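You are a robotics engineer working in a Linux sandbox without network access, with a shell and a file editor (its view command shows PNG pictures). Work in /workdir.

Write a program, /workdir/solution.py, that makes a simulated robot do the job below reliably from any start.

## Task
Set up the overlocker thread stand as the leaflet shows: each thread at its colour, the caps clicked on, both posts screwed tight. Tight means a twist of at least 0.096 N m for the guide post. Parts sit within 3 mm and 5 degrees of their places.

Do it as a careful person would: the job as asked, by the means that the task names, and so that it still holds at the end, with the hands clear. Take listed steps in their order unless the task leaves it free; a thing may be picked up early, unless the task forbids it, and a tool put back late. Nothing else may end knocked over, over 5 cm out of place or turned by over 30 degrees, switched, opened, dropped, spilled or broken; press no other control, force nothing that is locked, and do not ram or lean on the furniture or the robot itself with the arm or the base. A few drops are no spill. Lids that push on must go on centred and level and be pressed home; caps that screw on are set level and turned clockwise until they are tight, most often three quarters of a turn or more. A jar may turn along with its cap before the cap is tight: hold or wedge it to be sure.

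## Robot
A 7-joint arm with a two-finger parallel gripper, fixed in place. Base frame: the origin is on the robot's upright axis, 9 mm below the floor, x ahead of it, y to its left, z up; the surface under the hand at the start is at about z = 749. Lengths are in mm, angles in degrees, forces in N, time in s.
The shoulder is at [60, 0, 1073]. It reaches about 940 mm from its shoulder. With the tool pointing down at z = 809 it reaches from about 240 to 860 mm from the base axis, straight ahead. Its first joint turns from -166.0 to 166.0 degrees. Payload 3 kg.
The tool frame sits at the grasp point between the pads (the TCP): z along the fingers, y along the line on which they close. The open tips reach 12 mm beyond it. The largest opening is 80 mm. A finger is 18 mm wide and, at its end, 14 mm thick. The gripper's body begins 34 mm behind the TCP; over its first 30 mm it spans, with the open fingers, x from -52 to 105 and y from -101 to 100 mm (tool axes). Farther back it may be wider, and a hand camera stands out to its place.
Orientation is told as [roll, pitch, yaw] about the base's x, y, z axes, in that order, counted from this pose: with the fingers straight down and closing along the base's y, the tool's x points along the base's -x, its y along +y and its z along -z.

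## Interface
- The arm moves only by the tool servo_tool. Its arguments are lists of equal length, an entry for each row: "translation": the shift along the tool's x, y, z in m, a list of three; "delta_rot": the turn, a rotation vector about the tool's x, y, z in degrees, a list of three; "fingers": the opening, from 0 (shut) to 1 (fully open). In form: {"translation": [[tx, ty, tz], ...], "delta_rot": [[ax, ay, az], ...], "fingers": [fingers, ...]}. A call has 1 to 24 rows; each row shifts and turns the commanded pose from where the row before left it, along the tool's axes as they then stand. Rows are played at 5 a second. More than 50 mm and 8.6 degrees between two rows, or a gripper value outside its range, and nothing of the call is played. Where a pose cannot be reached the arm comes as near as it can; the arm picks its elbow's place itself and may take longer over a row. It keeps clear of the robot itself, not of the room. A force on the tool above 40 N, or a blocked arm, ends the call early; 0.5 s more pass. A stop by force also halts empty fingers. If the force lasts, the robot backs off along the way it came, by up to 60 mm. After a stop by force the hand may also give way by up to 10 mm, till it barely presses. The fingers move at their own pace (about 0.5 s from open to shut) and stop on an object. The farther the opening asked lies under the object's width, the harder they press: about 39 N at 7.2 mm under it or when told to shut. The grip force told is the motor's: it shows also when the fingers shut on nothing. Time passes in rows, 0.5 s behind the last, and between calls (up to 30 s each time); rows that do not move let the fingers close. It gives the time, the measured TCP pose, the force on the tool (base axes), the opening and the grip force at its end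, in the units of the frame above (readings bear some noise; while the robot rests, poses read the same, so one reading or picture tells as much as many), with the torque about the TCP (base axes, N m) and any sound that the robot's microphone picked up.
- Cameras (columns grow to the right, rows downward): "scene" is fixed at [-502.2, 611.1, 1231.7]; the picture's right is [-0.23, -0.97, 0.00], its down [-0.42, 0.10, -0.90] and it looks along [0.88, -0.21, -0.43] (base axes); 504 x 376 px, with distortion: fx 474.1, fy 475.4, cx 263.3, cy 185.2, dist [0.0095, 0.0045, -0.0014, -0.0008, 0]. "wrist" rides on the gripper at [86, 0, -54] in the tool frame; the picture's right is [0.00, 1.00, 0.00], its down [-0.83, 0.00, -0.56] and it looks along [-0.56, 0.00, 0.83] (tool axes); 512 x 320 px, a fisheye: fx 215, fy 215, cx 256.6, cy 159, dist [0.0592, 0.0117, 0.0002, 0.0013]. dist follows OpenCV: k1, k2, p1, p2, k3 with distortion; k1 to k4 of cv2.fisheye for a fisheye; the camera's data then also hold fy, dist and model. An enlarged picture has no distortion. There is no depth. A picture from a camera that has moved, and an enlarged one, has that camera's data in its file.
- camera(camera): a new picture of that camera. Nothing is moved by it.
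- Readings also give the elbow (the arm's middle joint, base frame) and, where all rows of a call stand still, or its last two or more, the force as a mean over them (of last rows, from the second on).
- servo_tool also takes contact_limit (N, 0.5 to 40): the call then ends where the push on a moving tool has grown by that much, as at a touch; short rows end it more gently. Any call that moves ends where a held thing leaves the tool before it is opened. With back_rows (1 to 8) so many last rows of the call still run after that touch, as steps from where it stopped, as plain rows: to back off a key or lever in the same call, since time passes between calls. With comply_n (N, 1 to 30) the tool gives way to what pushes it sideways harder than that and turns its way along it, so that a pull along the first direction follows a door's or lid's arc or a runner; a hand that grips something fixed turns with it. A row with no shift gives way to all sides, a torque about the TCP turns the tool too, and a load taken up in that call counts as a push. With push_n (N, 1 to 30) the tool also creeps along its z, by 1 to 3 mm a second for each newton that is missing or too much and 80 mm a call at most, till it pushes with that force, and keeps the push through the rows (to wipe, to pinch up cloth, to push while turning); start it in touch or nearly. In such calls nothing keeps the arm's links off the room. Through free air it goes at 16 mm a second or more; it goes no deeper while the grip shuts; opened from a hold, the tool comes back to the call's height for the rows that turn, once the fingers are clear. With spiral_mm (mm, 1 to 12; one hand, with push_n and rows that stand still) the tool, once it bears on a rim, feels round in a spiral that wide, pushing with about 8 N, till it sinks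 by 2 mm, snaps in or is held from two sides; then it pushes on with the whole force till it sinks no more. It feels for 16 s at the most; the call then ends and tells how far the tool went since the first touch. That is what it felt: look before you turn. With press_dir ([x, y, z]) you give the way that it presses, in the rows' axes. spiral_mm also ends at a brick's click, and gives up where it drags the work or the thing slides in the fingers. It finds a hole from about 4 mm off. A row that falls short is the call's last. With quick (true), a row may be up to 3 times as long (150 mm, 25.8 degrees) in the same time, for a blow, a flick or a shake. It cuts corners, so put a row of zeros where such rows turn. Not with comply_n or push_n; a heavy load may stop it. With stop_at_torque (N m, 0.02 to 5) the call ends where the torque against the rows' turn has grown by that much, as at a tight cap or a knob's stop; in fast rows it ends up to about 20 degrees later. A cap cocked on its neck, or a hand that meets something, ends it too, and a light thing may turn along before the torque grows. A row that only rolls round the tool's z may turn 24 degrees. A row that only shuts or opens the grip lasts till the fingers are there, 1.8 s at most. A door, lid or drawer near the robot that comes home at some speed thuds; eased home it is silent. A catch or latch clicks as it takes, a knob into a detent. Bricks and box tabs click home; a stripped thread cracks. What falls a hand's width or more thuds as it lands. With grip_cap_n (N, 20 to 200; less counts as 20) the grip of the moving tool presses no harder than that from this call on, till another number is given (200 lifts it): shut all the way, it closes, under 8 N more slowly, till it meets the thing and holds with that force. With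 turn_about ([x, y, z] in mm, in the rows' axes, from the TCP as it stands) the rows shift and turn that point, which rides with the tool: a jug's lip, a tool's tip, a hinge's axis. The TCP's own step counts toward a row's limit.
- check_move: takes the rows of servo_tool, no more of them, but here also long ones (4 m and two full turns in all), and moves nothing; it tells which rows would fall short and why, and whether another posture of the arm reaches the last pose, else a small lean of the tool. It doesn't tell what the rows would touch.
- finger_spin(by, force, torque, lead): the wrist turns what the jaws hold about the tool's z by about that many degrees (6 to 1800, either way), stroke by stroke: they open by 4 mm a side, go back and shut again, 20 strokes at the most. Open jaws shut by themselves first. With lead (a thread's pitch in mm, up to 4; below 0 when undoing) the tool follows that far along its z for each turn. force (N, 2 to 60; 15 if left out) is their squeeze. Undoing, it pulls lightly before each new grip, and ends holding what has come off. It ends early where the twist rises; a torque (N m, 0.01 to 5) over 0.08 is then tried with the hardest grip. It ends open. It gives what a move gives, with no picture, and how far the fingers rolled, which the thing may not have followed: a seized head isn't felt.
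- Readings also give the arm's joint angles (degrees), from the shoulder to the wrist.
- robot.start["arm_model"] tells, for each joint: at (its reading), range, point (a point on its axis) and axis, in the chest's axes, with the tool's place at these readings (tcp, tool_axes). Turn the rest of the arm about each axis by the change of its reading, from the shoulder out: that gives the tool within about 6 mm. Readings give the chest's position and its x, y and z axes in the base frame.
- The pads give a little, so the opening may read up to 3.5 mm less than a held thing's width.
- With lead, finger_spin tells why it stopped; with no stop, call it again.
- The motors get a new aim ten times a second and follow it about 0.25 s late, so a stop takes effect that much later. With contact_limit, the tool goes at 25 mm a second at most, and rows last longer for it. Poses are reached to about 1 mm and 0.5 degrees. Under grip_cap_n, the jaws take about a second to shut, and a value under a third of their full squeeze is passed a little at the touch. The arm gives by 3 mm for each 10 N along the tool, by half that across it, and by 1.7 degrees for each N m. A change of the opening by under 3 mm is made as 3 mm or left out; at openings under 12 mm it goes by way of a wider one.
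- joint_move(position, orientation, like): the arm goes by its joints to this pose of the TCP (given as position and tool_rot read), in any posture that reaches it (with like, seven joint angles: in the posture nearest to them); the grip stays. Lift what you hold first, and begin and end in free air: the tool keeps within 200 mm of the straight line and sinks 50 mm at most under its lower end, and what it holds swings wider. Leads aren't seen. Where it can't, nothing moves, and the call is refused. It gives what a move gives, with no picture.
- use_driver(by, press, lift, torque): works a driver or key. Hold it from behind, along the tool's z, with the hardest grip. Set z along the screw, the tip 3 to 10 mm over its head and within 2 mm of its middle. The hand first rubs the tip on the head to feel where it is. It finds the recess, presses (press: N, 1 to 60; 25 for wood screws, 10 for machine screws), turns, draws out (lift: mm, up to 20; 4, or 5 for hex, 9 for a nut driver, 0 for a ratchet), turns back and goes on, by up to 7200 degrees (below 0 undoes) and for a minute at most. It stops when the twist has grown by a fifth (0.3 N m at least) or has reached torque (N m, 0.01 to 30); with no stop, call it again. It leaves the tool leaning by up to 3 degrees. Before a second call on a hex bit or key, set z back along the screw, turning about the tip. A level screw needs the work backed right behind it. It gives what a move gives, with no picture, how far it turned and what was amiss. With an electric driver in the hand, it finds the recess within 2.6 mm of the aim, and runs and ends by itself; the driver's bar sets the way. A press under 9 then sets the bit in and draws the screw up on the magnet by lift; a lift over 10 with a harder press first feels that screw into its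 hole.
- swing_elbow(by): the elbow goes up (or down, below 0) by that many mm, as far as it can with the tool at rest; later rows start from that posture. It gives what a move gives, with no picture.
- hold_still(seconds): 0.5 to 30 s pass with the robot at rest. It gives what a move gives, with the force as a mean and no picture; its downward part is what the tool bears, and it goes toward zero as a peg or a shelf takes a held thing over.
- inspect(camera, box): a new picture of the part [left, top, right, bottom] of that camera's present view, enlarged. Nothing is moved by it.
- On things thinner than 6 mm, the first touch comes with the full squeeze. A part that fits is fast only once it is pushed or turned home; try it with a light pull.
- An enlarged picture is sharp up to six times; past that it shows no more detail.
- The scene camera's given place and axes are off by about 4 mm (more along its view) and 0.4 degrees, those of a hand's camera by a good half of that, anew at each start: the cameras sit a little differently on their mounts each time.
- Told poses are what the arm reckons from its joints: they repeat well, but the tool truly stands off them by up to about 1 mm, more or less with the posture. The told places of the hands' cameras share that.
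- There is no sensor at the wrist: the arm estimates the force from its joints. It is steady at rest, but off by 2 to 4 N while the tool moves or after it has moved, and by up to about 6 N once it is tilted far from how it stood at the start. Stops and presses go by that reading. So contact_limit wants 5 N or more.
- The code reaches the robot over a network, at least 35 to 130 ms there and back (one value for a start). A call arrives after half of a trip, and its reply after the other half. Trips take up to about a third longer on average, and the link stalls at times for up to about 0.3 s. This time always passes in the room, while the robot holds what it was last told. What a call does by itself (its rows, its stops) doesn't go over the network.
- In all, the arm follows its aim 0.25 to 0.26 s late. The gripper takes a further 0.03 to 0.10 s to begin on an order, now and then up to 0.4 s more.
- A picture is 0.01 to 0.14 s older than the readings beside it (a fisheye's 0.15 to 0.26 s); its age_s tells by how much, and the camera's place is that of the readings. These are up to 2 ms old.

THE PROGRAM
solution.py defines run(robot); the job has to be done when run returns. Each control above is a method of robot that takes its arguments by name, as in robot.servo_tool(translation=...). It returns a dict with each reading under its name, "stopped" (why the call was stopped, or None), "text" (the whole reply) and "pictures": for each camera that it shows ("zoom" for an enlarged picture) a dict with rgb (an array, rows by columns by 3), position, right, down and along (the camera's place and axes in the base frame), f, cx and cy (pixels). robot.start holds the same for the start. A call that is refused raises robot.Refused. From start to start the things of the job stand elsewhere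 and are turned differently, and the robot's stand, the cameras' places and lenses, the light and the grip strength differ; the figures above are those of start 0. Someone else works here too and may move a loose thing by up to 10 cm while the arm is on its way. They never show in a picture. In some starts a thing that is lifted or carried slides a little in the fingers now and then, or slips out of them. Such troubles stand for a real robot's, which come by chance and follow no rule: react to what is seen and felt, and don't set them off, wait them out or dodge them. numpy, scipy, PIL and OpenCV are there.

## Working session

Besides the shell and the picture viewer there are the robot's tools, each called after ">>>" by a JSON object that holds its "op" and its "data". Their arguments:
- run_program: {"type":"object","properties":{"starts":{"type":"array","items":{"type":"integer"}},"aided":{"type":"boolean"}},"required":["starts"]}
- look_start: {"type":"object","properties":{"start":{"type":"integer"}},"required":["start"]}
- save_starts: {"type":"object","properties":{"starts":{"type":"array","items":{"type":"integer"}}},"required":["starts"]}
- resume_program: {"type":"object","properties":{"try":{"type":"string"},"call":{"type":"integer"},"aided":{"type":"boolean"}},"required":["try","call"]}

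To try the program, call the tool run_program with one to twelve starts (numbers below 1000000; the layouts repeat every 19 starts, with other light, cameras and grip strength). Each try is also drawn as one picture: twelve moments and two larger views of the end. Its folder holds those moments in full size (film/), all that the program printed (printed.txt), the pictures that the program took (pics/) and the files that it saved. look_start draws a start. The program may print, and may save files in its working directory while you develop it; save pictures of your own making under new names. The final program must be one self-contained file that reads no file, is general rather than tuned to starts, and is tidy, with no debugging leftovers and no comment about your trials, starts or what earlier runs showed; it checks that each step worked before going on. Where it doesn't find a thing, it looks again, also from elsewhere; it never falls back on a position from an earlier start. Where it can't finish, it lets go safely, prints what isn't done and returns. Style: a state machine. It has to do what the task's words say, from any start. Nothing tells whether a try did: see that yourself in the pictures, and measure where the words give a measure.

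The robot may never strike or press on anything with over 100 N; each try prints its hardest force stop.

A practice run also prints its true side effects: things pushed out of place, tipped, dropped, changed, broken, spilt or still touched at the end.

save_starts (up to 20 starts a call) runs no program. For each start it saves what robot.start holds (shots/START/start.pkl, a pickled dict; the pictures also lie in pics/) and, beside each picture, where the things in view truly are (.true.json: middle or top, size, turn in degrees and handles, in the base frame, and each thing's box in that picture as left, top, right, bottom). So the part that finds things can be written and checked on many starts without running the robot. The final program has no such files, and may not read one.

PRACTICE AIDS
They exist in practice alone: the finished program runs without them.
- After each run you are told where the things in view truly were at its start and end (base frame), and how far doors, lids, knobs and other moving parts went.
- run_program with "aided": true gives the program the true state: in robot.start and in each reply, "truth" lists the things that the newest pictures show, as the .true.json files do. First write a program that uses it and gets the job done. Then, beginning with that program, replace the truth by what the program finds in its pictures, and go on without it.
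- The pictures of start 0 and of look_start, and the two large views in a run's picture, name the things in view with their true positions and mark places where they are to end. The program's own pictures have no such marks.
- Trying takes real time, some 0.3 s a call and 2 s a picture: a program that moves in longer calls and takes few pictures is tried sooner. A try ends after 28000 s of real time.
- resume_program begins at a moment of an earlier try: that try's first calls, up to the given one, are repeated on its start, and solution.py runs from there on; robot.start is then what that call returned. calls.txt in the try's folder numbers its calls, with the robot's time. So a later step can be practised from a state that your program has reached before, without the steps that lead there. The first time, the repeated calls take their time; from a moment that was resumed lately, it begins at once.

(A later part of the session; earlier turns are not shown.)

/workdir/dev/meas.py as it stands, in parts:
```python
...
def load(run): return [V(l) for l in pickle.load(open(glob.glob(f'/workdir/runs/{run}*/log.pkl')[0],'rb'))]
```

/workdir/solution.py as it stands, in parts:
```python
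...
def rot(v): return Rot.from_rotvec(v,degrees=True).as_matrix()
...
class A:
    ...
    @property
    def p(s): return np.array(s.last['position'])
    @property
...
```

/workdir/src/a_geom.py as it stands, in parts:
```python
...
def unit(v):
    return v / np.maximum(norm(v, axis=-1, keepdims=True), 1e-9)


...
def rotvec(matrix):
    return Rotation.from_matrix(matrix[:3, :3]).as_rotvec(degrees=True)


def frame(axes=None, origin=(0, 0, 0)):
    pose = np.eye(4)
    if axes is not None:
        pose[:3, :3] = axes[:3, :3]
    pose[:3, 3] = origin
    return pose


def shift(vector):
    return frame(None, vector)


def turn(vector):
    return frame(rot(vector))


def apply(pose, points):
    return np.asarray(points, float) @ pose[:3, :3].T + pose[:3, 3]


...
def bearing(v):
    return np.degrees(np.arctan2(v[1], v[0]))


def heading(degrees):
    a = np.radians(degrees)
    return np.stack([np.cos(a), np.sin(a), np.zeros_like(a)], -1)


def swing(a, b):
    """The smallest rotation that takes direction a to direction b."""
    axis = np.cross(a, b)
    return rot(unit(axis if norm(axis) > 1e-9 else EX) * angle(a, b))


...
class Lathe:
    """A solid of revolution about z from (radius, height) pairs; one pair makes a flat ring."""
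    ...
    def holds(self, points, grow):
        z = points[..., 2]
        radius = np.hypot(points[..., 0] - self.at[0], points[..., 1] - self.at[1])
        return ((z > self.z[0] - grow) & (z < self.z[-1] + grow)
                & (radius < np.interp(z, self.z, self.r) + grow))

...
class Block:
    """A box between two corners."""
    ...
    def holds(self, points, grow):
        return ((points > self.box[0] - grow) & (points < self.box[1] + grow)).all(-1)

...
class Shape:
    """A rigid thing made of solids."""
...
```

```bash
cd /workdir; cat > src/b_parts.py <<'E'


# ---------------------------------------------------------------- the kit

COLOURS = ("yellow", "green", "red", "blue")
SPINDLE_X = 66.0 * (np.arange(4) - 1.5)
STUD_X = (-66.0, 66.0)
DOT_Y, STUD_Y = -42.0, 51.0
PLATE, SPINDLE, STUD, POST_SHOULDER = 18.0, 112.0, 12.0, 180.0

# The foot's frame lies on top of its plate, in the middle of the row of spindles.
FOOT = Shape(
    *[Lathe([(8.7, 0)], (x, DOT_Y), count=24) for x in SPINDLE_X],
    *[Lathe([(2.92, 0), (2.92, 110), (1.5, SPINDLE)], (x, 0), [2], 8) for x in SPINDLE_X],
    *[Lathe([(2.94, 0), (2.94, 11), (2, STUD)], (x, STUD_Y), [0, 2], 10) for x in STUD_X],
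    Block((-138, -57, -PLATE), (138, 67, -0.1), drawn=False))
CENTRING = Shape(Lathe([(15.4, 0), (10.95, 36)]), Lathe([(3.35, 36)], count=12))
THREAD = Shape(
    Lathe([(23.5, 5), (26.9, 10.5), (21.2, 83.4), (17.95, 88.1)], rings=[0, 1, 3]),
    Lathe([(19, 0), (19, 5)], rings=[0], count=16),
    Lathe([(9.9, 88.1), (9.8, 95)], count=24), Lathe([(7.57, 95)], count=16))
CAP = Shape(Lathe([(13.93, 0), (13.93, 17), (11.95, 19)]))
POST = Shape(
    Lathe([(7.93, 0), (7.93, 50), (7.93, 145.3)], rings=[0], count=16),
    Lathe([(8.5, 145.3), (8.5, POST_SHOULDER)], count=16),
    Lathe([(2.93, POST_SHOULDER), (2.93, 190.5), (1.5, 192)], rings=[2], count=8))
BAR = Shape(
    Block((-108, -9, 0), (108, 9, 11)),
    *[Lathe([(3.55, 11)], (x, 0), count=16) for x in STUD_X],
    *[Lathe([(7.26, 4), (7.26, 7.2)], (x, -STUD_Y), count=16) for x in SPINDLE_X],
    *[Lathe([(3.75, 7.2)], (x, -STUD_Y), count=8) for x in SPINDLE_X],
    *[Block((x - 1, -44, 4.5), (x + 1, -9, 6.5), drawn=False) for x in SPINDLE_X])

# ---------------------------------------------------------------- the hand

DOWN = np.diag([-1.0, 1.0, -1.0])
MOUNT = frame(np.array([[0, 1, 0], [-0.82667, 0, -0.56269], [-0.56269, 0, 0.82667]]).T,
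              (85.2, 0.4, -54.2))
WIDE = 80.0
HAND_BODY = [
    ((-20, -103, -105), (20, 103, -36)), ((-31, -40, -105), (31, 40, -85)),
    ((-53, -47, -99), (-30, 47, -55)), ((20, -7, -102), (55, 7, -76)),
    ((55, -7, -90), (80, 7, -62)), ((72, -14, -84), (110, 14, -45)),
    ((-46, -46, -210), (46, 46, -100)), ((0, -85, -145), (85, 0, -98)),
    ((-10, 40, -125), (10, 112, -80))]


def finger_boxes(gap):
    half = gap / 2
    one = np.array([((-9, half, -9), (9, half + 14, 9.5)),
                    ((-10, half + 8, -18), (10, half + 21, -7)),
                    ((-11, half + 13, -38), (11, half + 27, -16))])
    return np.vstack([one, np.sort(one * [1, -1, 1], axis=1)])


def hand_boxes(gap):
    return np.vstack([finger_boxes(gap), HAND_BODY])
E
cat > src/c_vision.py <<'E'


# ---------------------------------------------------------------- pictures


class View:
    """A picture of the wrist camera, with the pose and opening of the hand that took it."""

    def __init__(self, picture, gap, mount):
        self.rgb = np.asarray(picture["rgb"])
        self.f = picture["f"]
        self.centre = np.array([picture["cx"], picture["cy"]])
        self.fisheye = picture["dist"] if picture.get("model") == "fisheye" else None
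        axes = np.array([picture["right"], picture["down"], picture["along"]]).T
        self.tool = frame(rot(rotvec(axes)), picture["position"]) @ inv(MOUNT)
        self.gap = gap
        self.cache = {}
        self.remount(mount)

    def remount(self, mount):
        self.camera = self.tool @ mount
        self.eye = self.camera[:3, 3]
        self.cache.pop("open", None)

    def bend(self, theta):
        return theta * np.polyval([*self.fisheye[::-1], 1], theta ** 2)

    def project(self, points):
        local = (points - self.eye) @ self.camera[:3, :3]
        if self.fisheye is None:
            return self.centre + self.f * local[..., :2] / np.maximum(local[..., 2:], 1)
        theta = np.arctan2(norm(local[..., :2], axis=-1, keepdims=True), local[..., 2:])
        return self.centre + self.f * self.bend(theta) * unit(local[..., :2])

    def rays(self, pixels):
        flat = (pixels - self.centre) / self.f
        radius = norm(flat, axis=-1, keepdims=True)
        theta = np.arctan(radius)
        if self.fisheye is not None:
            table = np.linspace(0, 1.6, 200)
            theta = np.interp(radius, self.bend(table), table)
        local = np.concatenate([unit(flat) * np.sin(theta), np.cos(theta)], -1)
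        return local @ self.camera[:3, :3].T

    def ground(self, pixels, height):
        """Where the rays through pixels meet a level plane."""
        rays = self.rays(pixels)
        return self.eye + rays * (height - self.eye[2]) / np.minimum(rays[..., 2:], -0.05)

    def scale(self, point):
        """Pixels per mm at a point."""
        if self.fisheye is not None:
            return self.f / norm(point - self.eye)
        return self.f / max((point - self.eye) @ self.camera[:3, 2], 30)

    def pick(self, image, pixels):
        """Nearest values of an image of this view's size; zero outside it."""
        x, y = np.moveaxis(np.rint(pixels).astype(int), -1, 0)
        inside = (x >= 0) & (y >= 0) & (x < image.shape[1]) & (y < image.shape[0])
        values = image[y * inside, x * inside]
        return values * inside.reshape(inside.shape + (1,) * (image.ndim - 2))

    def open_mask(self):
        """The pixels that the hand does not hide."""
        if "open" not in self.cache:
            mask = np.zeros(self.rgb.shape[:2], np.uint8)
            mask[3:-3, 3:-3] = 1
            for low, high in hand_boxes(self.gap)[:7]:
                corners = apply(self.tool, list(itertools.product(*zip(low - 1, high + 1))))
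                hull = cv2.convexHull(self.project(corners).astype(np.int32))
                cv2.fillConvexPoly(mask, hull, 0)
            self.cache["open"] = mask > 0
        return self.cache["open"]

    def shows(self, points):
        return self.pick(self.open_mask(), self.project(points))

    def gradients(self, blur):
        if blur not in self.cache:
            smooth = cv2.GaussianBlur(self.rgb.astype(np.float32), (0, 0), blur)
            self.cache[blur] = [cv2.Scharr(smooth, -1, dx, 1 - dx, scale=np.hypot(blur, 1) / 32)
                                for dx in (1, 0)]
        return self.cache[blur]

    def tint(self):
        """Log ratios red/green and green/blue, less the colour cast of the pale surfaces."""
        if "tint" not in self.cache:
            smooth = cv2.GaussianBlur(self.rgb.astype(np.float32), (0, 0), 0.8)
            tint = -np.diff(np.log(smooth + 10), axis=2)
            pale = (norm(tint, axis=2) < 0.3) & (smooth.min(2) > 70) & (smooth.min(2) < 245)
            self.cache["tint"] = tint - (np.median(tint[pale], 0) if pale.sum() > 500 else 0)
        return self.cache["tint"]

    def colour_mask(self, colour):
        u, v = np.moveaxis(self.tint(), 2, 0)
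        if colour == "yellow":
            return (v - u > 0.4) & (v > 0.5) & (u > -0.25)
        if colour == "green":
            return (u < -0.3) & (v > -0.05)
        if colour == "red":
            return (u - v > 0.5) & (u > 0.55)
        return (v < -0.25) & (u < 0.1) & (u + v < -0.45)

    def blobs(self, colour, height):
        """Patches of a colour as (place on a level plane, apparent width in mm)."""
        mask = (self.colour_mask(colour) & self.open_mask()).astype(np.uint8)
        _, _, stats, centres = cv2.connectedComponentsWithStats(mask)
        for area, centre in zip(stats[1:, cv2.CC_STAT_AREA], centres[1:]):
            if area >= 8:
                place = self.ground(centre, height)
                yield place, 2 * np.sqrt(area / np.pi) / self.scale(place)


def hidden(points, eye, others):
    """Which points lie behind any of the (shape, pose) pairs, as seen from eye."""
    result = np.zeros(len(points), bool)
    for shape, pose in others:
        local, origin = apply(inv(pose), points), apply(inv(pose), eye)
        way = unit(origin - local)
        nearest = ((shape.middle - local) * way).sum(1)
        miss = norm(local + nearest[:, None] * way - shape.middle, axis=1)
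        near = (miss < shape.reach + 1) & (nearest > -shape.reach) & ~result
        if near.any():
            along = np.maximum(nearest[near, None] + np.arange(-shape.reach, shape.reach, 5), 6)
            rays = local[near, None] + along[..., None] * way[near, None]
            result[near] = np.any([s.holds(rays, 0.7).any(1) for s in shape.solids], 0)
    return result


def visible_outline(shape, pose, view, others=()):
    points, tangents = shape.outline(apply(inv(pose), view.eye))
    points, tangents = apply(pose, points), tangents @ pose[:3, :3].T
    seen = view.shows(points)
    seen[seen] = ~hidden(points[seen], view.eye, others)
    return points[seen], tangents[seen], seen.mean()


def match_edges(view, points, tangents, reach):
    """Normals, offsets to the best edge within reach (pixels) and that edge's weight."""
    pixels = view.project(points)
    normals = unit(view.project(points + 0.1 * tangents) - pixels)[:, ::-1] * [1, -1]
    step = max(0.5, reach / 10)
    offsets = step * np.arange(-np.ceil(reach / step) - 1, np.ceil(reach / step) + 2)
    grid = (pixels[:, None] + offsets[:, None] * normals[:, None]).astype(np.float32)
    gx, gy = (cv2.remap(g, grid, None, cv2.INTER_CUBIC)
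              for g in view.gradients(1.0 if step < 1.5 else 2.0))
    nx, ny = normals.T[:, :, None, None]
    across, along = norm(gx * nx + gy * ny, axis=2), norm(gx * ny - gy * nx, axis=2)
    before, peak, after = across[:, :-2], across[:, 1:-1], across[:, 2:]
    strength = np.clip((peak - 1.5 * along[:, 1:-1] - 1) / 4, 0, 1)
    strength *= (peak >= before) & (peak > after)
    merit = strength * peak ** 0.25 * np.exp(-(offsets[1:-1] / reach) ** 2)
    best = np.arange(len(points)), merit.argmax(1)
    fine = 0.5 * (before - after)[best] / np.minimum((before + after - 2 * peak)[best], -1e-6)
    return normals, offsets[1:-1][best[1]] + step * np.clip(fine, -1, 1), strength[best]


def motion_rows(view, points, normals, pivot):
    """How far points move along their normals for each shift and turn of the pivot frame."""
    arms = points - pivot[:3, 3]
    moves = [*pivot[:3, :3].T, *(np.radians(np.cross(axis, arms)) for axis in pivot[:3, :3].T)]
    pixels = view.project(points)
    return np.stack([((view.project(points + 0.01 * move) - pixels) * normals).sum(1) * 100
                     for move in moves], 1)


def edge_terms(shape, pose, view, outline, reach):
    """Weighted edge misfits of an outline given in the thing's frame, within reach mm."""
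    points, tangents = apply(pose, outline[0]), outline[1] @ pose[:3, :3].T
    pixels = max(reach * view.scale(apply(pose, shape.middle)), 1.5)
    normals, misfit, strength = match_edges(view, points, tangents, pixels)
    spread = pixels / 3
    return points, normals, misfit, np.sqrt(strength / (spread ** 2 + misfit ** 2))


def own_outlines(shape, pose, views, others):
    for view in views:
        points, tangents, _ = visible_outline(shape, pose, view, others)
        if len(points) > 5:
            yield view, (apply(inv(pose), points), tangents @ pose[:3, :3])


LOOSE = (10, 10, 4, 15, 15, 15)
LEVEL = (10, 10, 4, 0.01, 0.01, 15)
COARSE = (4, 3, 2, 1.2, 0.7)
FINE = (1.5, 0.9, 0.6)


def fit(shape, pose, views, reaches=COARSE, slack=LOOSE, others=(), pivot=None):
    """Moves a shape onto the pictures' edges; slack is its freedom along and about pivot."""
    pivot = shift(apply(pose, shape.middle)) if pivot is None else pivot
    start, moved, stiffness = inv(pivot) @ pose, np.zeros(6), 2 / np.array(slack)
    for reach in reaches:
        outlines = list(own_outlines(shape, pose, views, others))
        for _ in range(3):
            rows, sides = [np.diag(stiffness)], [-stiffness * moved]
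            for view, outline in outlines:
                points, normals, misfit, weight = edge_terms(shape, pose, view, outline, reach)
                centre = pivot @ shift(moved[:3])
                rows.append(motion_rows(view, points, normals, centre) * weight[:, None])
                sides.append(misfit * weight)
            moved += np.linalg.lstsq(np.vstack(rows), np.concatenate(sides), rcond=None)[0]
            pose = pivot @ frame(rot(moved[3:]), moved[:3]) @ start
    return pose


def support(shape, pose, views, others=(), least=0.25):
    """The share of a shape's visible outline that lies on edges; 0 if too little is in view."""
    hits = []
    for view in views:
        points, tangents, share = visible_outline(shape, pose, view, others)
        if share >= least:
            reach = max(0.45 * view.scale(apply(pose, shape.middle)), 1.0)
            hits.append(np.minimum(2 * match_edges(view, points, tangents, reach)[2], 1))
    return float(np.concatenate(hits).mean()) if hits else 0.0


def calibrate(mount, foot, views):
    """The camera mount and foot pose that best agree with the foot as fitted in each view."""
    marks = np.array([(x, y, z) for x in (-99, 99) for y, z in ((-42, 0), (51, 0), (0, 80))])
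    seen = [(view.tool, apply(inv(view.camera) @ pose, marks)) for view, pose in views]

    def poses(x):
        return mount @ frame(rot(x[3:6]), x[:3]), foot @ frame(rot(x[9:]), x[6:9])

    def misfit(x):
        camera, stand = poses(x)
        gaps = [apply(tool @ camera, local) - apply(stand, marks) for tool, local in seen]
        return np.concatenate([np.ravel(gaps), 0.03 * x[:3], 0.3 * x[3:6]])

    result = least_squares(misfit, np.zeros(12), loss="soft_l1", f_scale=0.3)
    return (*poses(result.x), float(np.median(np.abs(result.fun[:-6]))))


def colour_rows(view, height):
    """Level frames of rows of small patches in the kit's colour order, x from yellow to blue."""
    spots = [[place for place, width in view.blobs(colour, height) if 5 < width < 26]
             for colour in COLOURS]
    found = []
    for i, j in itertools.combinations(range(4), 2):
        for a, b in itertools.product(spots[i], spots[j]):
            pitch = (b - a) / (j - i)
            if abs(norm(pitch) - 66) > 7:
                continue
            count = sum(any(norm(a + (k - i) * pitch - c) < 7 for c in spots[k]) for k in range(4))
            middle = a + (1.5 - i) * pitch
            found.append((count + 0.1 * (j - i), frame(rot(bearing(pitch) * EZ), middle),
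                          66 / norm(pitch)))
    rows = []
    for count, row, stretch in sorted(found, key=lambda item: -item[0]):
        if all(norm(row[:3, 3] - other[:3, 3]) > 15 for _, other, _ in rows):
            rows.append((int(count), row, stretch))
    return rows
E
cat > src/d_search.py <<'E'


def edge_maps(view, spread):
    """For eight directions, how much of an edge facing that way lies within spread pixels."""
    if ("edges", spread) not in view.cache:
        gx, gy = view.gradients(1.0)
        xx, xy, yy = (gx * gx).sum(2), (gx * gy).sum(2), (gy * gy).sum(2)
        disc = cv2.getStructuringElement(cv2.MORPH_ELLIPSE, (2 * spread - 1,) * 2)
        maps = []
        for x, y, _ in heading(22.5 * np.arange(8)).astype(np.float32):
            across = np.maximum(xx * x * x + 2 * xy * x * y + yy * y * y, 0)
            along = np.maximum(xx + yy - across, 0)
            edge = np.maximum(np.sqrt(across) - 1.2 * np.sqrt(along) - 1, 0)
            edge /= cv2.dilate(edge, np.ones((5, 5))) + 2.5
            maps.append(cv2.GaussianBlur(cv2.dilate(edge, disc), (0, 0), 0.5 * spread))
        maps = np.array(maps)
        view.cache["edges", spread] = (maps - 0.6 * maps.mean(0)) * view.open_mask()
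    return view.cache["edges", spread]


def sweep(view, points, tangents, offsets, tolerance):
    """Edge scores of an outline for each of the offsets by which it may be shifted."""
    spread = int(np.clip(round(tolerance * view.scale(points.mean(0))), 1, 6))
    maps = edge_maps(view, spread)
    along = view.project(points + 0.1 * tangents) - view.project(points)
    facing = np.rint(bearing(along.T) / 22.5 + 4).astype(int) % 8
    pixels = np.rint(view.project(offsets[:, None] + points)).astype(int)
    x = np.clip(pixels[..., 0], 0, maps.shape[2] - 1)
    y = np.clip(pixels[..., 1], 0, maps.shape[1] - 1)
    return maps[facing, y, x].mean(1)


def grid(half, step, first=EX, second=EY):
    ticks = step * np.arange(-int(half / step), int(half / step) + 1)
    return (ticks[:, None, None] * first + ticks[:, None] * second).reshape(-1, 3)


def snap(shape, poses, view, offsets, tolerance, others=()):
    """Each pose at its best offset as (score, pose), best first."""
    found = []
    for pose in poses:
        points, tangents = shape.outline(apply(inv(pose), view.eye))
        points, tangents = apply(pose, points), tangents @ pose[:3, :3].T
        seen = np.flatnonzero(~hidden(points, view.eye, others))
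        seen = seen[::max(1, len(seen) // 60)] if len(seen) > 10 else np.arange(len(points))
        scores = sweep(view, points[seen], tangents[seen], offsets, tolerance)
        found.append((scores.max(), shift(offsets[scores.argmax()]) @ pose))
    return sorted(found, key=lambda item: -item[0])
E
cat > src/e_arm.py <<'E'


# ---------------------------------------------------------------- the arm


class Setback(Exception):
    """A step did not work out; the job looks again and retries."""


class Kinematics:
    """The arm's joint model, to tell which poses it reaches with the elbow up."""

    def __init__(self, start):
        model = start["arm_model"]
        chest = frame(np.array(start["chest axes"]).T, start["chest position"])
        self.at = np.array(model["at"])
        self.low, self.high = np.array(model["range"]).T
        self.points = apply(chest, model["point"])
        self.axes = unit(np.array(model["axis"]) @ chest[:3, :3].T)
        self.tool = chest @ frame(np.array(model["tool_axes"]).T, model["tcp"])
        self.shoulder = self.points[0]

    def forward(self, joints):
        """Tool poses, joint places and joint axes for rows of joint angles."""
        chain = np.tile(np.eye(4), (len(joints), 1, 1))
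        points, axes = [], []
        for point, axis, change in zip(self.points, self.axes, (joints - self.at).T):
            points.append(chain[:, :3, :3] @ point + chain[:, :3, 3])
            axes.append(chain[:, :3, :3] @ axis)
            link = np.tile(np.eye(4), (len(joints), 1, 1))
            link[:, :3, :3] = rot(change[:, None] * axis)
            link[:, :3, 3] = point - link[:, :3, :3] @ point
            chain = chain @ link
        return chain @ self.tool, np.stack(points, 1), np.stack(axes, 1)

    def outward(self, point):
        return bearing(point - self.shoulder)

    def split(self, pose):
        """The tool's lean and spin as the arm sees them; spin breaks where the wrist ends."""
        axes = rot(-self.outward(pose[:3, 3]) * EZ) @ pose[:3, :3]
        lean = swing(-EZ, axes[:, 2])
        spin = bearing((lean.T @ axes @ DOWN)[:, 0])
        return rotvec(lean), (spin + 135) % 360 - 135

    def join(self, position, lean, spin):
        axes = rot(self.outward(position) * EZ) @ rot(lean) @ rot(spin * EZ) @ DOWN
        return frame(axes, position)

    def between(self, a, b, fractions):
        """Poses on a straight way from a to b that keeps the wrist within its range."""
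        ends = [(pose[:3, 3], *self.split(pose)) for pose in (a, b)]
        return [self.join(*((1 - t) * u + t * v for u, v in zip(*ends))) for t in fractions]

    def solve(self, poses):
        """Joint angles, joint places and the degrees left to the nearest limit, for each pose."""
        poses = np.array(poses)
        joints = np.array([(self.outward(pose[:3, 3]), 25, 0, 105, 0, 50, -self.split(pose)[1])
                           for pose in poses])
        ease = np.array([1, 1, 0.15, 1, 1, 1, 1])
        for _ in range(25):
            tools, points, axes = self.forward(joints)
            twist = poses[:, :3, :3] @ tools[:, :3, :3].transpose(0, 2, 1)
            error = np.hstack([(poses - tools)[:, :3, 3] / 300,
                               Rotation.from_matrix(twist).as_rotvec()])
            columns = np.concatenate([np.cross(axes, tools[:, None, :3, 3] - points) / 300, axes], 2)
            columns *= ease[:, None]
            system = columns.transpose(0, 2, 1) @ columns + 2e-4 * np.eye(6)
            change = np.degrees(columns @ np.linalg.solve(system, error[..., None]))[..., 0] * ease
            change /= np.maximum(np.abs(change).max(1, keepdims=True) / 20, 1)
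            joints = np.clip(joints + change, self.low, self.high)
        left = np.minimum(joints - self.low, self.high - joints).min(1)
        left = np.minimum(left, np.minimum(joints[:, 3] - 30, 45 - np.abs(joints[:, 2])))
        return joints, points, np.where(norm(error, axis=1) < 0.003, left, -1)


class Arm:
    """Moves the tool to poses and takes pictures."""

    def __init__(self, robot):
        self.robot = robot
        self.model = Kinematics(robot.start)
        self.mount = MOUNT
        self.lens = View(robot.start["pictures"]["wrist"], WIDE, MOUNT)
        self.opening = WIDE
        self.heard = ""
        self.read(robot.start)

    def read(self, reply):
        axes = Rotation.from_euler("xyz", reply["tool_rot"], degrees=True).as_matrix() @ DOWN
        self.pose = frame(axes, reply["position"])
        self.gap = reply["finger_gap"]
        self.force = np.array(reply["force"])
        self.reply = reply
        self.heard += str(reply.get("sound", ""))
        return reply

    def play(self, poses, **options):
        """Runs the tool through poses, one a row; tells why it was stopped, if it was."""
        steps = [inv(a) @ b for a, b in zip([self.pose] + poses, poses)]
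        for first in range(0, len(steps), 24):
            rows = steps[first:first + 24]
            reply = self.read(self.robot.servo_tool(
                translation=[(row[:3, 3] / 1000).round(7).tolist() for row in rows],
                delta_rot=[rotvec(row).round(4).tolist() for row in rows],
                fingers=[self.opening / WIDE] * len(rows), **options))
            if reply["stopped"]:
                return reply["stopped"]
            if not options and norm((poses[first + len(rows) - 1] - self.pose)[:3, 3]) > 12:
                return "the arm fell short"
        return None

    def line(self, a, b, pace):
        """Rows from a to b that start and end gently."""
        samples = self.model.between(a, b, np.linspace(0, 1, 13))
        turned = 12 * max(norm(rotvec(inv(u) @ v)) for u, v in zip(samples, samples[1:]))
        count = int(np.ceil(max(norm((b - a)[:3, 3]) / pace, turned / 8, 1e-6)))
        lengths = np.ones(1) if count < 2 else np.array([0.5, *[1] * (count - 1), 0.5])
        return self.model.between(a, b, np.cumsum(lengths) / lengths.sum())

    def move(self, *way, pace=40, rest=0):
        """Goes through free air by the given poses, then rests for some rows."""
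        poses = [pose for a, b in zip((self.pose, *way), way) for pose in self.line(a, b, pace)]
        stopped = self.play(poses + [poses[-1]] * rest)
        if stopped:
            raise Setback(f"a move was cut short ({stopped})")

    def probe(self, pose, limit=6, pace=5):
        """Goes slowly to a pose and tells whether something stopped the tool on the way."""
        return bool(self.play(self.line(self.pose, pose, pace), contact_limit=limit))

    def grip(self, opening, rows=2):
        self.opening = float(np.clip(opening, 0, WIDE))
        self.play([self.pose] * rows)

    def picture(self):
        return View(self.robot.camera(camera="wrist")["pictures"]["wrist"], self.gap, self.mount)

    def zoom(self, points, margin=6):
        """An enlarged picture that takes in the given points."""
        self.lens.tool = self.pose
        self.lens.remount(self.mount)
        pixels = self.lens.project(np.asarray(points))
        size = np.array(self.lens.rgb.shape[1::-1])
        low = np.clip(pixels.min(0) - margin, (70, 0), size - (90, 20))
        high = np.clip(pixels.max(0) + margin, low + 20, size - (70, 0))
        middle, half = (low + high) / 2, np.clip((high - low) / 2, 38, 150)
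        box = np.concatenate([np.maximum(middle - half, 0), np.minimum(middle + half, size)])
        reply = self.robot.inspect(camera="wrist", box=box.astype(int).tolist())
        return View(reply["pictures"]["zoom"], self.gap, self.mount)

    def viewpoint(self, point, distance, spin, off=24, tip=0):
        """A tool pose, tipped about its y, that sees a point off degrees beside the tool's z."""
        axes = rot((self.model.outward(point) + spin) * EZ) @ DOWN @ rot(tip * EY)
        return frame(axes, point - axes @ (distance * rot(-off * EY)[:, 2] + self.mount[:3, 3]))
E
cat > dev/collect.py <<'E'


import pickle,time
def run(robot):
    arm=Arm(robot);out={}
    TABLE=740
    def fit_foot(view,guess,half):
        pose=snap(FOOT,[guess@turn(a*EZ) for a in (-2,0,2)],view,grid(half,1.5),1.5)[0][1]
        pose=fit(FOOT,pose,[view],slack=(10,10,10,.5,.5,5))
        pose=fit(FOOT,pose,[view],FINE,slack=(10,10,10,2,2,5))
        return pose,support(FOOT,pose,[view])
    P=robot.start['pictures']['scene'];c=P['position']+P['along']*(TABLE+60-P['position'][2])/P['along'][2]
    b=arm.model.outward(c);print('centre',c,b)
    def station(b,r,z): 
        p=arm.model.shoulder+r*heading(b);p[2]=z;return arm.model.join(p,np.zeros(3),0)
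    arm.move(shift((0,0,1090-arm.pose[2,3]))@arm.pose,station(b,480,1090),rest=2)
    v=arm.picture();out['first']=v
    foot=None
    for n,row,st in colour_rows(v,TABLE+PLATE):
        print(n,row[:3,3],st)
        if n<3: continue
        g=row@shift(-DOT_Y*EY)
        arm.move(arm.viewpoint(g[:3,3],380,0),rest=4)
        z=arm.zoom(apply(g,FOOT.skin),12)
        for n,row,st in colour_rows(z,TABLE+PLATE):
            row[:3,3]=z.eye+(row[:3,3]-z.eye)*st
            pose,s=fit_foot(z,row@shift(-DOT_Y*EY),6);print(' ',n,pose[:3,3],s)
            if s>.55: foot=pose;break
        if foot is not None: break
    cal=[(z,foot)]
    for d,spin,tip in ((310,-80,0),(310,0,-14),(310,20,22),(310,90,0),(310,170,-15),(340,170,15)):
        arm.move(arm.viewpoint(apply(foot,(0,0,20)),d,spin,24,tip),rest=4)
        z=arm.zoom(apply(foot,FOOT.skin));pose,s=fit_foot(z,foot,12);print(pose[:3,3].round(1),round(s,2),arm.reply['joint angles'],arm.model.solve([arm.pose])[0].round())
        if s>.5: cal.append((z,pose))
    arm.mount,foot,e=calibrate(MOUNT,foot,cal);d=inv(MOUNT)@arm.mount
    print('CAL',d[:3,3].round(2),rotvec(d).round(2),apply(foot,(0,5,47)).round(1),rotvec(foot).round(2),round(e,3))
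    out.update(cal=cal,foot=foot,mount=arm.mount);T=foot[2,3]-PLATE
    b=arm.model.outward(foot[:3,3]);S=[]
    for r,bs in ((510,np.linspace(-45,45,6)),(720,np.linspace(45,-45,7))):
        for a in bs:
            arm.move(station(b+a,r,T+340),rest=2)
            S.append(View(robot.inspect(camera='wrist',box=[140,0,372,232])['pictures']['zoom'],arm.gap,arm.mount))
    print(arm.reply['joint angles'],arm.reply['time'])
    out['survey']=S
    for v in [out['first']]+S+[c[0] for c in cal]: v.cache={}
    out['first']=out['first'].__dict__;out['survey']=[v.__dict__ for v in S];out['cal']=[(v.__dict__,p) for v,p in cal]
    pickle.dump(out,open('survey.pkl','wb'))
E
cat src/[a-e]_*.py dev/collect.py > solution.py; python3 - <<'E'
exec(open('/workdir/solution.py').read())
np.set_printoptions(precision=2,suppress=True,linewidth=170)
for s in range(19):
    d=pickle.load(open(f'/workdir/shots/{s}/start.pkl','rb'))
    class R: start=d
    a=Arm(R);t=time.time();q,p,l=a.model.solve([a.pose]);print(s,q,l,round(time.time()-t,3),[(n,r[:2,3].round()) for n,r,st in colour_rows(a.lens,758)], np.abs(a.model.tool-a.pose).max().round(3))
E
```

```text
0 [[ 51.11  -1.29   0.   127.99  -0.    53.31  51.12]] [45.] 0.006 [(4, array([387., 413.])), (3, array([554.,  73.])), (2, array([524., 567.]))] 0.2
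1 [[ 13.12 -24.78   0.   153.41  -0.    51.37  13.12]] [20.59] 0.005 [(4, array([391., 387.])), (4, array([511., 130.]))] 0.2
2 [[ 12.61 -30.68   0.   153.67  -0.12  57.04  12.77]] [20.33] 0.005 [(4, array([541., 402.])), (4, array([596., 115.]))] 0.1
3 [[ 11.03 -25.36  -0.   146.39   0.    58.97  11.02]] [27.61] 0.005 [(4, array([517., 301.])), (3, array([581.,  48.]))] 0.3
4 [[ 55.27  -2.95   0.   124.93   0.    58.01  55.26]] [45.] 0.005 [(4, array([417., 342.])), (2, array([479., 269.])), (2, array([510.,  92.]))] 0.3
5 [[  0.76 -25.23   0.   141.65  -0.    63.59   0.77]] [32.35] 0.005 [(4, array([488., 252.])), (2, array([520.,  -5.]))] 0.3
6 [[ -5.98 -19.57  -0.   143.19   0.01  56.28  -5.97]] [30.81] 0.005 [(4, array([ 482., -395.])), (2, array([681., -60.]))] 0.097
7 [[-20.13 -40.4    0.   158.43  -0.    61.97 -20.05]] [15.57] 0.005 [(4, array([584.,  -1.])), (2, array([514., 362.]))] 0.3
8 [[ 55.61  -3.69   0.   123.72   0.    59.97  55.6 ]] [45.] 0.005 [(4, array([531., 362.])), (2, array([602., 118.]))] 0.1
9 [[ 19.65 -36.22  -0.   149.29  -0.    66.92  19.64]] [24.71] 0.006 [(3, array([609., -93.]))] 0.1
10 [[-23.99 -18.83  -0.   139.47  -0.16  59.41 -24.11]] [34.53] 0.005 [] 0.3
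11 [[ 22.38 -34.81  -0.   151.94   0.    62.87  22.39]] [22.06] 0.005 [(3, array([371., 470.])), (2, array([453., 653.])), (2, array([444., 196.]))] 0.161
12 [[ 81.58  -6.58  -0.   120.88   0.    65.68  81.58]] [37.42] 0.005 [(4, array([317., 465.]))] 0.3
13 [[ 48.26  -8.93  -0.   138.15   0.    50.78  48.18]] [35.85] 0.005 [(4, array([355., 505.])), (4, array([454., 275.])), (2, array([412., 694.]))] 0.2
14 [[ 54.41  -1.26  -0.   127.21  -0.    54.05  54.41]] [45.] 0.005 [(3, array([607., 237.])), (2, array([558.,  79.]))] 0.1
15 [[ 71.91 -33.09   0.   150.5   -0.    62.59  71.9 ]] [23.5] 0.005 [(4, array([446., 472.]))] 0.4
16 [[ 66.21 -29.98  -0.   153.67  -0.    56.31  66.23]] [20.33] 0.005 [(3, array([435., 477.])), (3, array([477., 220.])), (2, array([554., 638.]))] 0.1
17 [[ 21.95 -40.27  -0.   155.55   0.15  64.76  22.01]] [18.45] 0.005 [(3, array([578.,  96.])), (2, array([511., 386.]))] 0.137
18 [[ -1.85 -36.67  -0.   152.84  -0.01  63.92  -1.85]] [21.16] 0.005 [(3, array([ 463., -107.])), (3, array([518., 206.]))] 0.2
```

>>> {"op": "run_program", "data": {"starts": [6,9]}}

```text
start 6: the program ran to its end; ended at 64 s after 45 calls; force stops 0; side effects: none; picture: runs/005_start6/film.png
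truly, at the start (base frame, mm): thread stand foot middle [645.0, -99.0, 811.0], turned 142.0 degrees; grey centring cone middle [641.0, -561.0, 767.0], turned 48.0 degrees; overlocker cone middle [876.0, 323.0, 769.0], turned 146.0 degrees; grey centring cone middle [679.0, -325.0, 770.0], turned 160.0 degrees; overlocker cone middle [669.0, 135.0, 799.0], turned 166.0 degrees; grey centring cone middle [601.0, -279.0, 767.0], turned 35.0 degrees; overlocker cone middle [734.0, 68.0, 799.0], turned -82.0 degrees; grey centring cone middle [588.0, -343.0, 770.0], turned 106.0 degrees; overlocker cone middle [815.0, 144.0, 799.0], turned -89.0 degrees; thread guide bar middle [503.0, -399.0, 765.0], turned -101.0 degrees; white spindle cap middle [759.0, 239.0, 761.0], turned 178.0 degrees; white spindle cap middle [638.0, 229.0, 761.0], turned -107.0 degrees; white spindle cap middle [621.0, 173.0, 761.0], turned -107.0 degrees; white spindle cap middle [586.0, 120.0, 761.0], turned -94.0 degrees; guide post middle [696.0, -386.0, 848.0], turned -101.0 degrees; guide post middle [677.0, -484.0, 848.0], turned -101.0 degrees
truly, at the end (base frame, mm): thread stand foot middle [645.0, -99.0, 811.0], turned 142.0 degrees; grey centring cone middle [641.0, -561.0, 767.0], turned 48.0 degrees; overlocker cone middle [876.0, 323.0, 769.0], turned 146.0 degrees; grey centring cone middle [679.0, -325.0, 770.0], turned 160.0 degrees; overlocker cone middle [669.0, 135.0, 799.0], turned 166.0 degrees; grey centring cone middle [601.0, -279.0, 767.0], turned 35.0 degrees; overlocker cone middle [734.0, 68.0, 799.0], turned -82.0 degrees; grey centring cone middle [588.0, -343.0, 770.0], turned 106.0 degrees; overlocker cone middle [815.0, 144.0, 799.0], turned -89.0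 degrees; thread guide bar middle [503.0, -399.0, 765.0], turned -101.0 degrees; white spindle cap middle [759.0, 239.0, 761.0], turned 178.0 degrees; white spindle cap middle [638.0, 229.0, 761.0], turned -107.0 degrees; white spindle cap middle [621.0, 173.0, 761.0], turned -107.0 degrees; white spindle cap middle [586.0, 120.0, 761.0], turned -94.0 degrees; guide post middle [696.0, -386.0, 848.0], turned -101.0 degrees; guide post middle [677.0, -484.0, 848.0], turned -101.0 degrees
centre [ 696.27873563 -127.44655172  800.        ] -11.336148362085963
4 [ 482.01083652 -395.7802481   758.        ] 0.9901106896740374
  3 [ 523.39621123 -405.32888335  756.48402365] 0.18095650805163332
3 [681.02517439 -60.73926658 758.        ] 0.9942535101424844
  4 [654.25061876 -92.78858125 760.64738135] 0.916575985525312
[652.8 -98.7 760.5] 0.9 [-1.3, 11.5, -3.7, 112.9, 0.5, 55.7, 83.4] [[ -5.  11.  -0. 113.  -0.  56.  84.]]
[655.  -92.9 761.5] 0.89 [-4.7, -6.1, -4.4, 142.9, -0.4, 29.2, 0.5] [[ -9.  -6.   0. 143.   0.  29.  -0.]]
[651.1 -91.9 759.3] 0.98 [-3.7, 34.8, -2.3, 75.2, -5.3, 91.0, -16.1] [[ -5.  35.  -0.  75.  -6.  91. -15.]]
[647.6 -90.8 760.2] 0.95 [-18.7, 13.0, 6.2, 110.8, -1.8, 56.4, -92.6] [[-13.  13.  -0. 111.  -0.  56. -94.]]
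[644.  -96.2 760.9] 0.9 [-21.4, 43.9, 16.9, 64.4, -8.7, 87.8, -167.4] [[ -11.   43.    0.   64.    2.   88. -173.]]
[646.5 -97.2 759.6] 0.93 [-27.6, 2.1, 19.7, 125.0, -5.6, 38.5, -165.2] [[  -8.    2.   -0.  125.   -4.   38. -166.]]
CAL [-2.23 -0.43 -6.09] [ 0.01 -0.11 -0.07] [646.6 -98.9 812.1] [-2.7000e-01  5.0000e-02  1.4155e+02] 0.077
[-65.6, 33.4, 16.8, 69.6, -9.4, 78.2, 4.5] 64.1

start 9: the program crashed; ended at 5 s after 4 calls; force stops 0; side effects: none; picture: runs/005_start9/film.png
truly, at the start (base frame, mm): thread stand foot middle [714.0, 258.0, 814.0], turned 123.0 degrees; grey centring cone middle [727.0, -22.0, 773.0], turned -31.0 degrees; overlocker cone middle [644.0, 644.0, 802.0], turned -76.0 degrees; grey centring cone middle [793.0, 46.0, 773.0], turned 71.0 degrees; overlocker cone middle [593.0, 464.0, 802.0], turned 138.0 degrees; grey centring cone middle [679.0, 45.0, 773.0], turned -107.0 degrees; overlocker cone middle [679.0, 478.0, 802.0], turned -80.0 degrees; grey centring cone middle [765.0, -160.0, 773.0], turned -22.0 degrees; overlocker cone middle [570.0, 612.0, 802.0], turned -80.0 degrees; thread guide bar middle [626.0, -78.0, 768.0], turned -82.0 degrees; white spindle cap middle [463.0, 576.0, 764.0], turned -43.0 degrees; white spindle cap middle [576.0, 543.0, 764.0], turned 150.0 degrees; white spindle cap middle [478.0, 511.0, 764.0], turned -124.0 degrees; white spindle cap middle [504.0, 415.0, 764.0], turned -87.0 degrees; guide post middle [805.0, -3.0, 851.0], turned -82.0 degrees; guide post middle [819.0, -102.0, 851.0], turned -82.0 degrees
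truly, at the end (base frame, mm): thread stand foot middle [714.0, 258.0, 814.0], turned 123.0 degrees; grey centring cone middle [727.0, -22.0, 773.0], turned -31.0 degrees; overlocker cone middle [644.0, 644.0, 802.0], turned -76.0 degrees; grey centring cone middle [793.0, 46.0, 773.0], turned 71.0 degrees; overlocker cone middle [593.0, 464.0, 802.0], turned 138.0 degrees; grey centring cone middle [679.0, 45.0, 773.0], turned -107.0 degrees; overlocker cone middle [679.0, 478.0, 802.0], turned -80.0 degrees; grey centring cone middle [765.0, -160.0, 773.0], turned -22.0 degrees; overlocker cone middle [570.0, 612.0, 802.0], turned -80.0 degrees; thread guide bar middle [626.0, -78.0, 768.0], turned -82.0 degrees; white spindle cap middle [463.0, 576.0, 764.0], turned -43.0 degrees; white spindle cap middle [576.0, 543.0, 764.0], turned 150.0 degrees; white spindle cap middle [478.0, 511.0, 764.0], turned -124.0 degrees; white spindle cap middle [504.0, 415.0, 764.0], turned -87.0 degrees; guide post middle [805.0, -3.0, 851.0], turned -82.0 degrees; guide post middle [819.0, -102.0, 851.0], turned -82.0 degrees
centre [802.63672055  94.85150115 800.        ] 7.270967281401092
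4 [604.72871917 -91.99700527 758.        ] 0.9587265991096623
  2 [636.89260149 -78.9849365  773.14770409] 0.14782059520864782
Traceback (most recent call last):
  File "solution.py", line 712, in run
    arm.move(arm.viewpoint(apply(foot,(0,0,20)),d,spin,24,tip),rest=4)
                           ~~~~~^^^^^^^^^^^^^^^
  File "solution.py", line 49, in apply
    return np.asarray(points, float) @ pose[:3, :3].T + pose[:3, 3]
                                       ~~~~^^^^^^^^
TypeError: 'NoneType' object is not subscriptable
```

```bash
cd /workdir; cat runs/00[56]*/printed.txt
```

```text
centre [ 696.27873563 -127.44655172  800.        ] -11.336148362085963
4 [ 482.01083652 -395.7802481   758.        ] 0.9901106896740374
  3 [ 523.39621123 -405.32888335  756.48402365] 0.18095650805163332
3 [681.02517439 -60.73926658 758.        ] 0.9942535101424844
  4 [654.25061876 -92.78858125 760.64738135] 0.916575985525312
[652.8 -98.7 760.5] 0.9 [-1.3, 11.5, -3.7, 112.9, 0.5, 55.7, 83.4] [[ -5.  11.  -0. 113.  -0.  56.  84.]]
[655.  -92.9 761.5] 0.89 [-4.7, -6.1, -4.4, 142.9, -0.4, 29.2, 0.5] [[ -9.  -6.   0. 143.   0.  29.  -0.]]
[651.1 -91.9 759.3] 0.98 [-3.7, 34.8, -2.3, 75.2, -5.3, 91.0, -16.1] [[ -5.  35.  -0.  75.  -6.  91. -15.]]
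[647.6 -90.8 760.2] 0.95 [-18.7, 13.0, 6.2, 110.8, -1.8, 56.4, -92.6] [[-13.  13.  -0. 111.  -0.  56. -94.]]
[644.  -96.2 760.9] 0.9 [-21.4, 43.9, 16.9, 64.4, -8.7, 87.8, -167.4] [[ -11.   43.    0.   64.    2.   88. -173.]]
[646.5 -97.2 759.6] 0.93 [-27.6, 2.1, 19.7, 125.0, -5.6, 38.5, -165.2] [[  -8.    2.   -0.  125.   -4.   38. -166.]]
CAL [-2.23 -0.43 -6.09] [ 0.01 -0.11 -0.07] [646.6 -98.9 812.1] [-2.7000e-01  5.0000e-02  1.4155e+02] 0.077
[-65.6, 33.4, 16.8, 69.6, -9.4, 78.2, 4.5] 64.1
centre [802.63672055  94.85150115 800.        ] 7.270967281401092
4 [604.72871917 -91.99700527 758.        ] 0.9587265991096623
  2 [636.89260149 -78.9849365  773.14770409] 0.14782059520864782
Traceback (most recent call last):
  File "solution.py", line 712, in run
    arm.move(arm.viewpoint(apply(foot,(0,0,20)),d,spin,24,tip),rest=4)
                           ~~~~~^^^^^^^^^^^^^^^
  File "solution.py", line 49, in apply
    return np.asarray(points, float) @ pose[:3, :3].T + pose[:3, 3]
                                       ~~~~^^^^^^^^
TypeError: 'NoneType' object is not subscriptable
```

```bash
cd /workdir; python3 - <<'E'
s=open('src/c_vision.py').read()
s=s.replace('''    def colour_mask(self, colour):
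        u, v = np.moveaxis(self.tint(), 2, 0)''','''    def colour_mask(self, colour, gain=1.0):
        u, v = np.moveaxis(gain * self.tint(), 2, 0)''')
s=s.replace('''        mask = (self.colour_mask(colour) & self.open_mask()).astype(np.uint8)
        _, _, stats, centres = cv2.connectedComponentsWithStats(mask)
        for area, centre in zip(stats[1:, cv2.CC_STAT_AREA], centres[1:]):
            if area >= 8:
                place = self.ground(centre, height)
                yield place, 2 * np.sqrt(area / np.pi) / self.scale(place)''','''        for gain in (1.0, 3.0):
            mask = (self.colour_mask(colour, gain) & self.open_mask()).astype(np.uint8)
            _, _, stats, centres = cv2.connectedComponentsWithStats(mask)
            for area, centre in zip(stats[1:, cv2.CC_STAT_AREA], centres[1:]):
                if area >= 20:
                    place = self.ground(centre, height)
                    yield place, 2 * np.sqrt(area / np.pi) / self.scale(place)''').replace("Patches of a colour as","Strong or pale patches of a colour as")
open('src/c_vision.py','w').write(s)
s=open('dev/collect.py').read()
a=s.index("    arm.move(shift((0,0,1090");b=s.index("    cal=[(z,foot)]")
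s=s[:a]+'''    arm.move(shift((0,0,1080-arm.pose[2,3]))@arm.pose)
    foot=None
    for db in (0,20,-20,40,-40):
        arm.move(station(b+db,520,1080),rest=4)
        z=out['first']=View(robot.inspect(camera='wrist',box=[140,0,372,232])['pictures']['zoom'],arm.gap,arm.mount)
        for n,row,st in colour_rows(z,TABLE+PLATE):
            row[:3,3]=z.eye+(row[:3,3]-z.eye)*st
            pose,s=fit_foot(z,row@shift(-DOT_Y*EY),6);print(' ',db,n,pose[:3,3].round(),round(s,2))
            if s>.55: foot=pose;break
        if foot is not None: break
'''+s[b:]
s=s.replace("print(pose[:3,3].round(1),round(s,2),arm.reply['joint angles'],arm.model.solve([arm.pose])[0].round())","print(round(s,2),end=' ')").replace(";print('centre',c,b)","").replace("    print(arm.reply['joint angles'],arm.reply['time'])\n","")
s=s.replace("def run(robot):","def run(robot):\n    np.set_printoptions(suppress=True)")
s=s.replace("        arm.move(arm.viewpoint(apply(foot,(0,0,20)),d,spin,24,tip),rest=4)","        vp=arm.viewpoint(apply(foot,(0,0,20)),d,spin,24,tip)\n        if arm.model.solve([vp])[2][0]<5: print('skip');continue\n        arm.move(vp,rest=4)")
open('dev/collect.py','w').write(s)
E
cat src/[a-e]_*.py dev/collect.py > solution.py
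```

```text
(no output)
```

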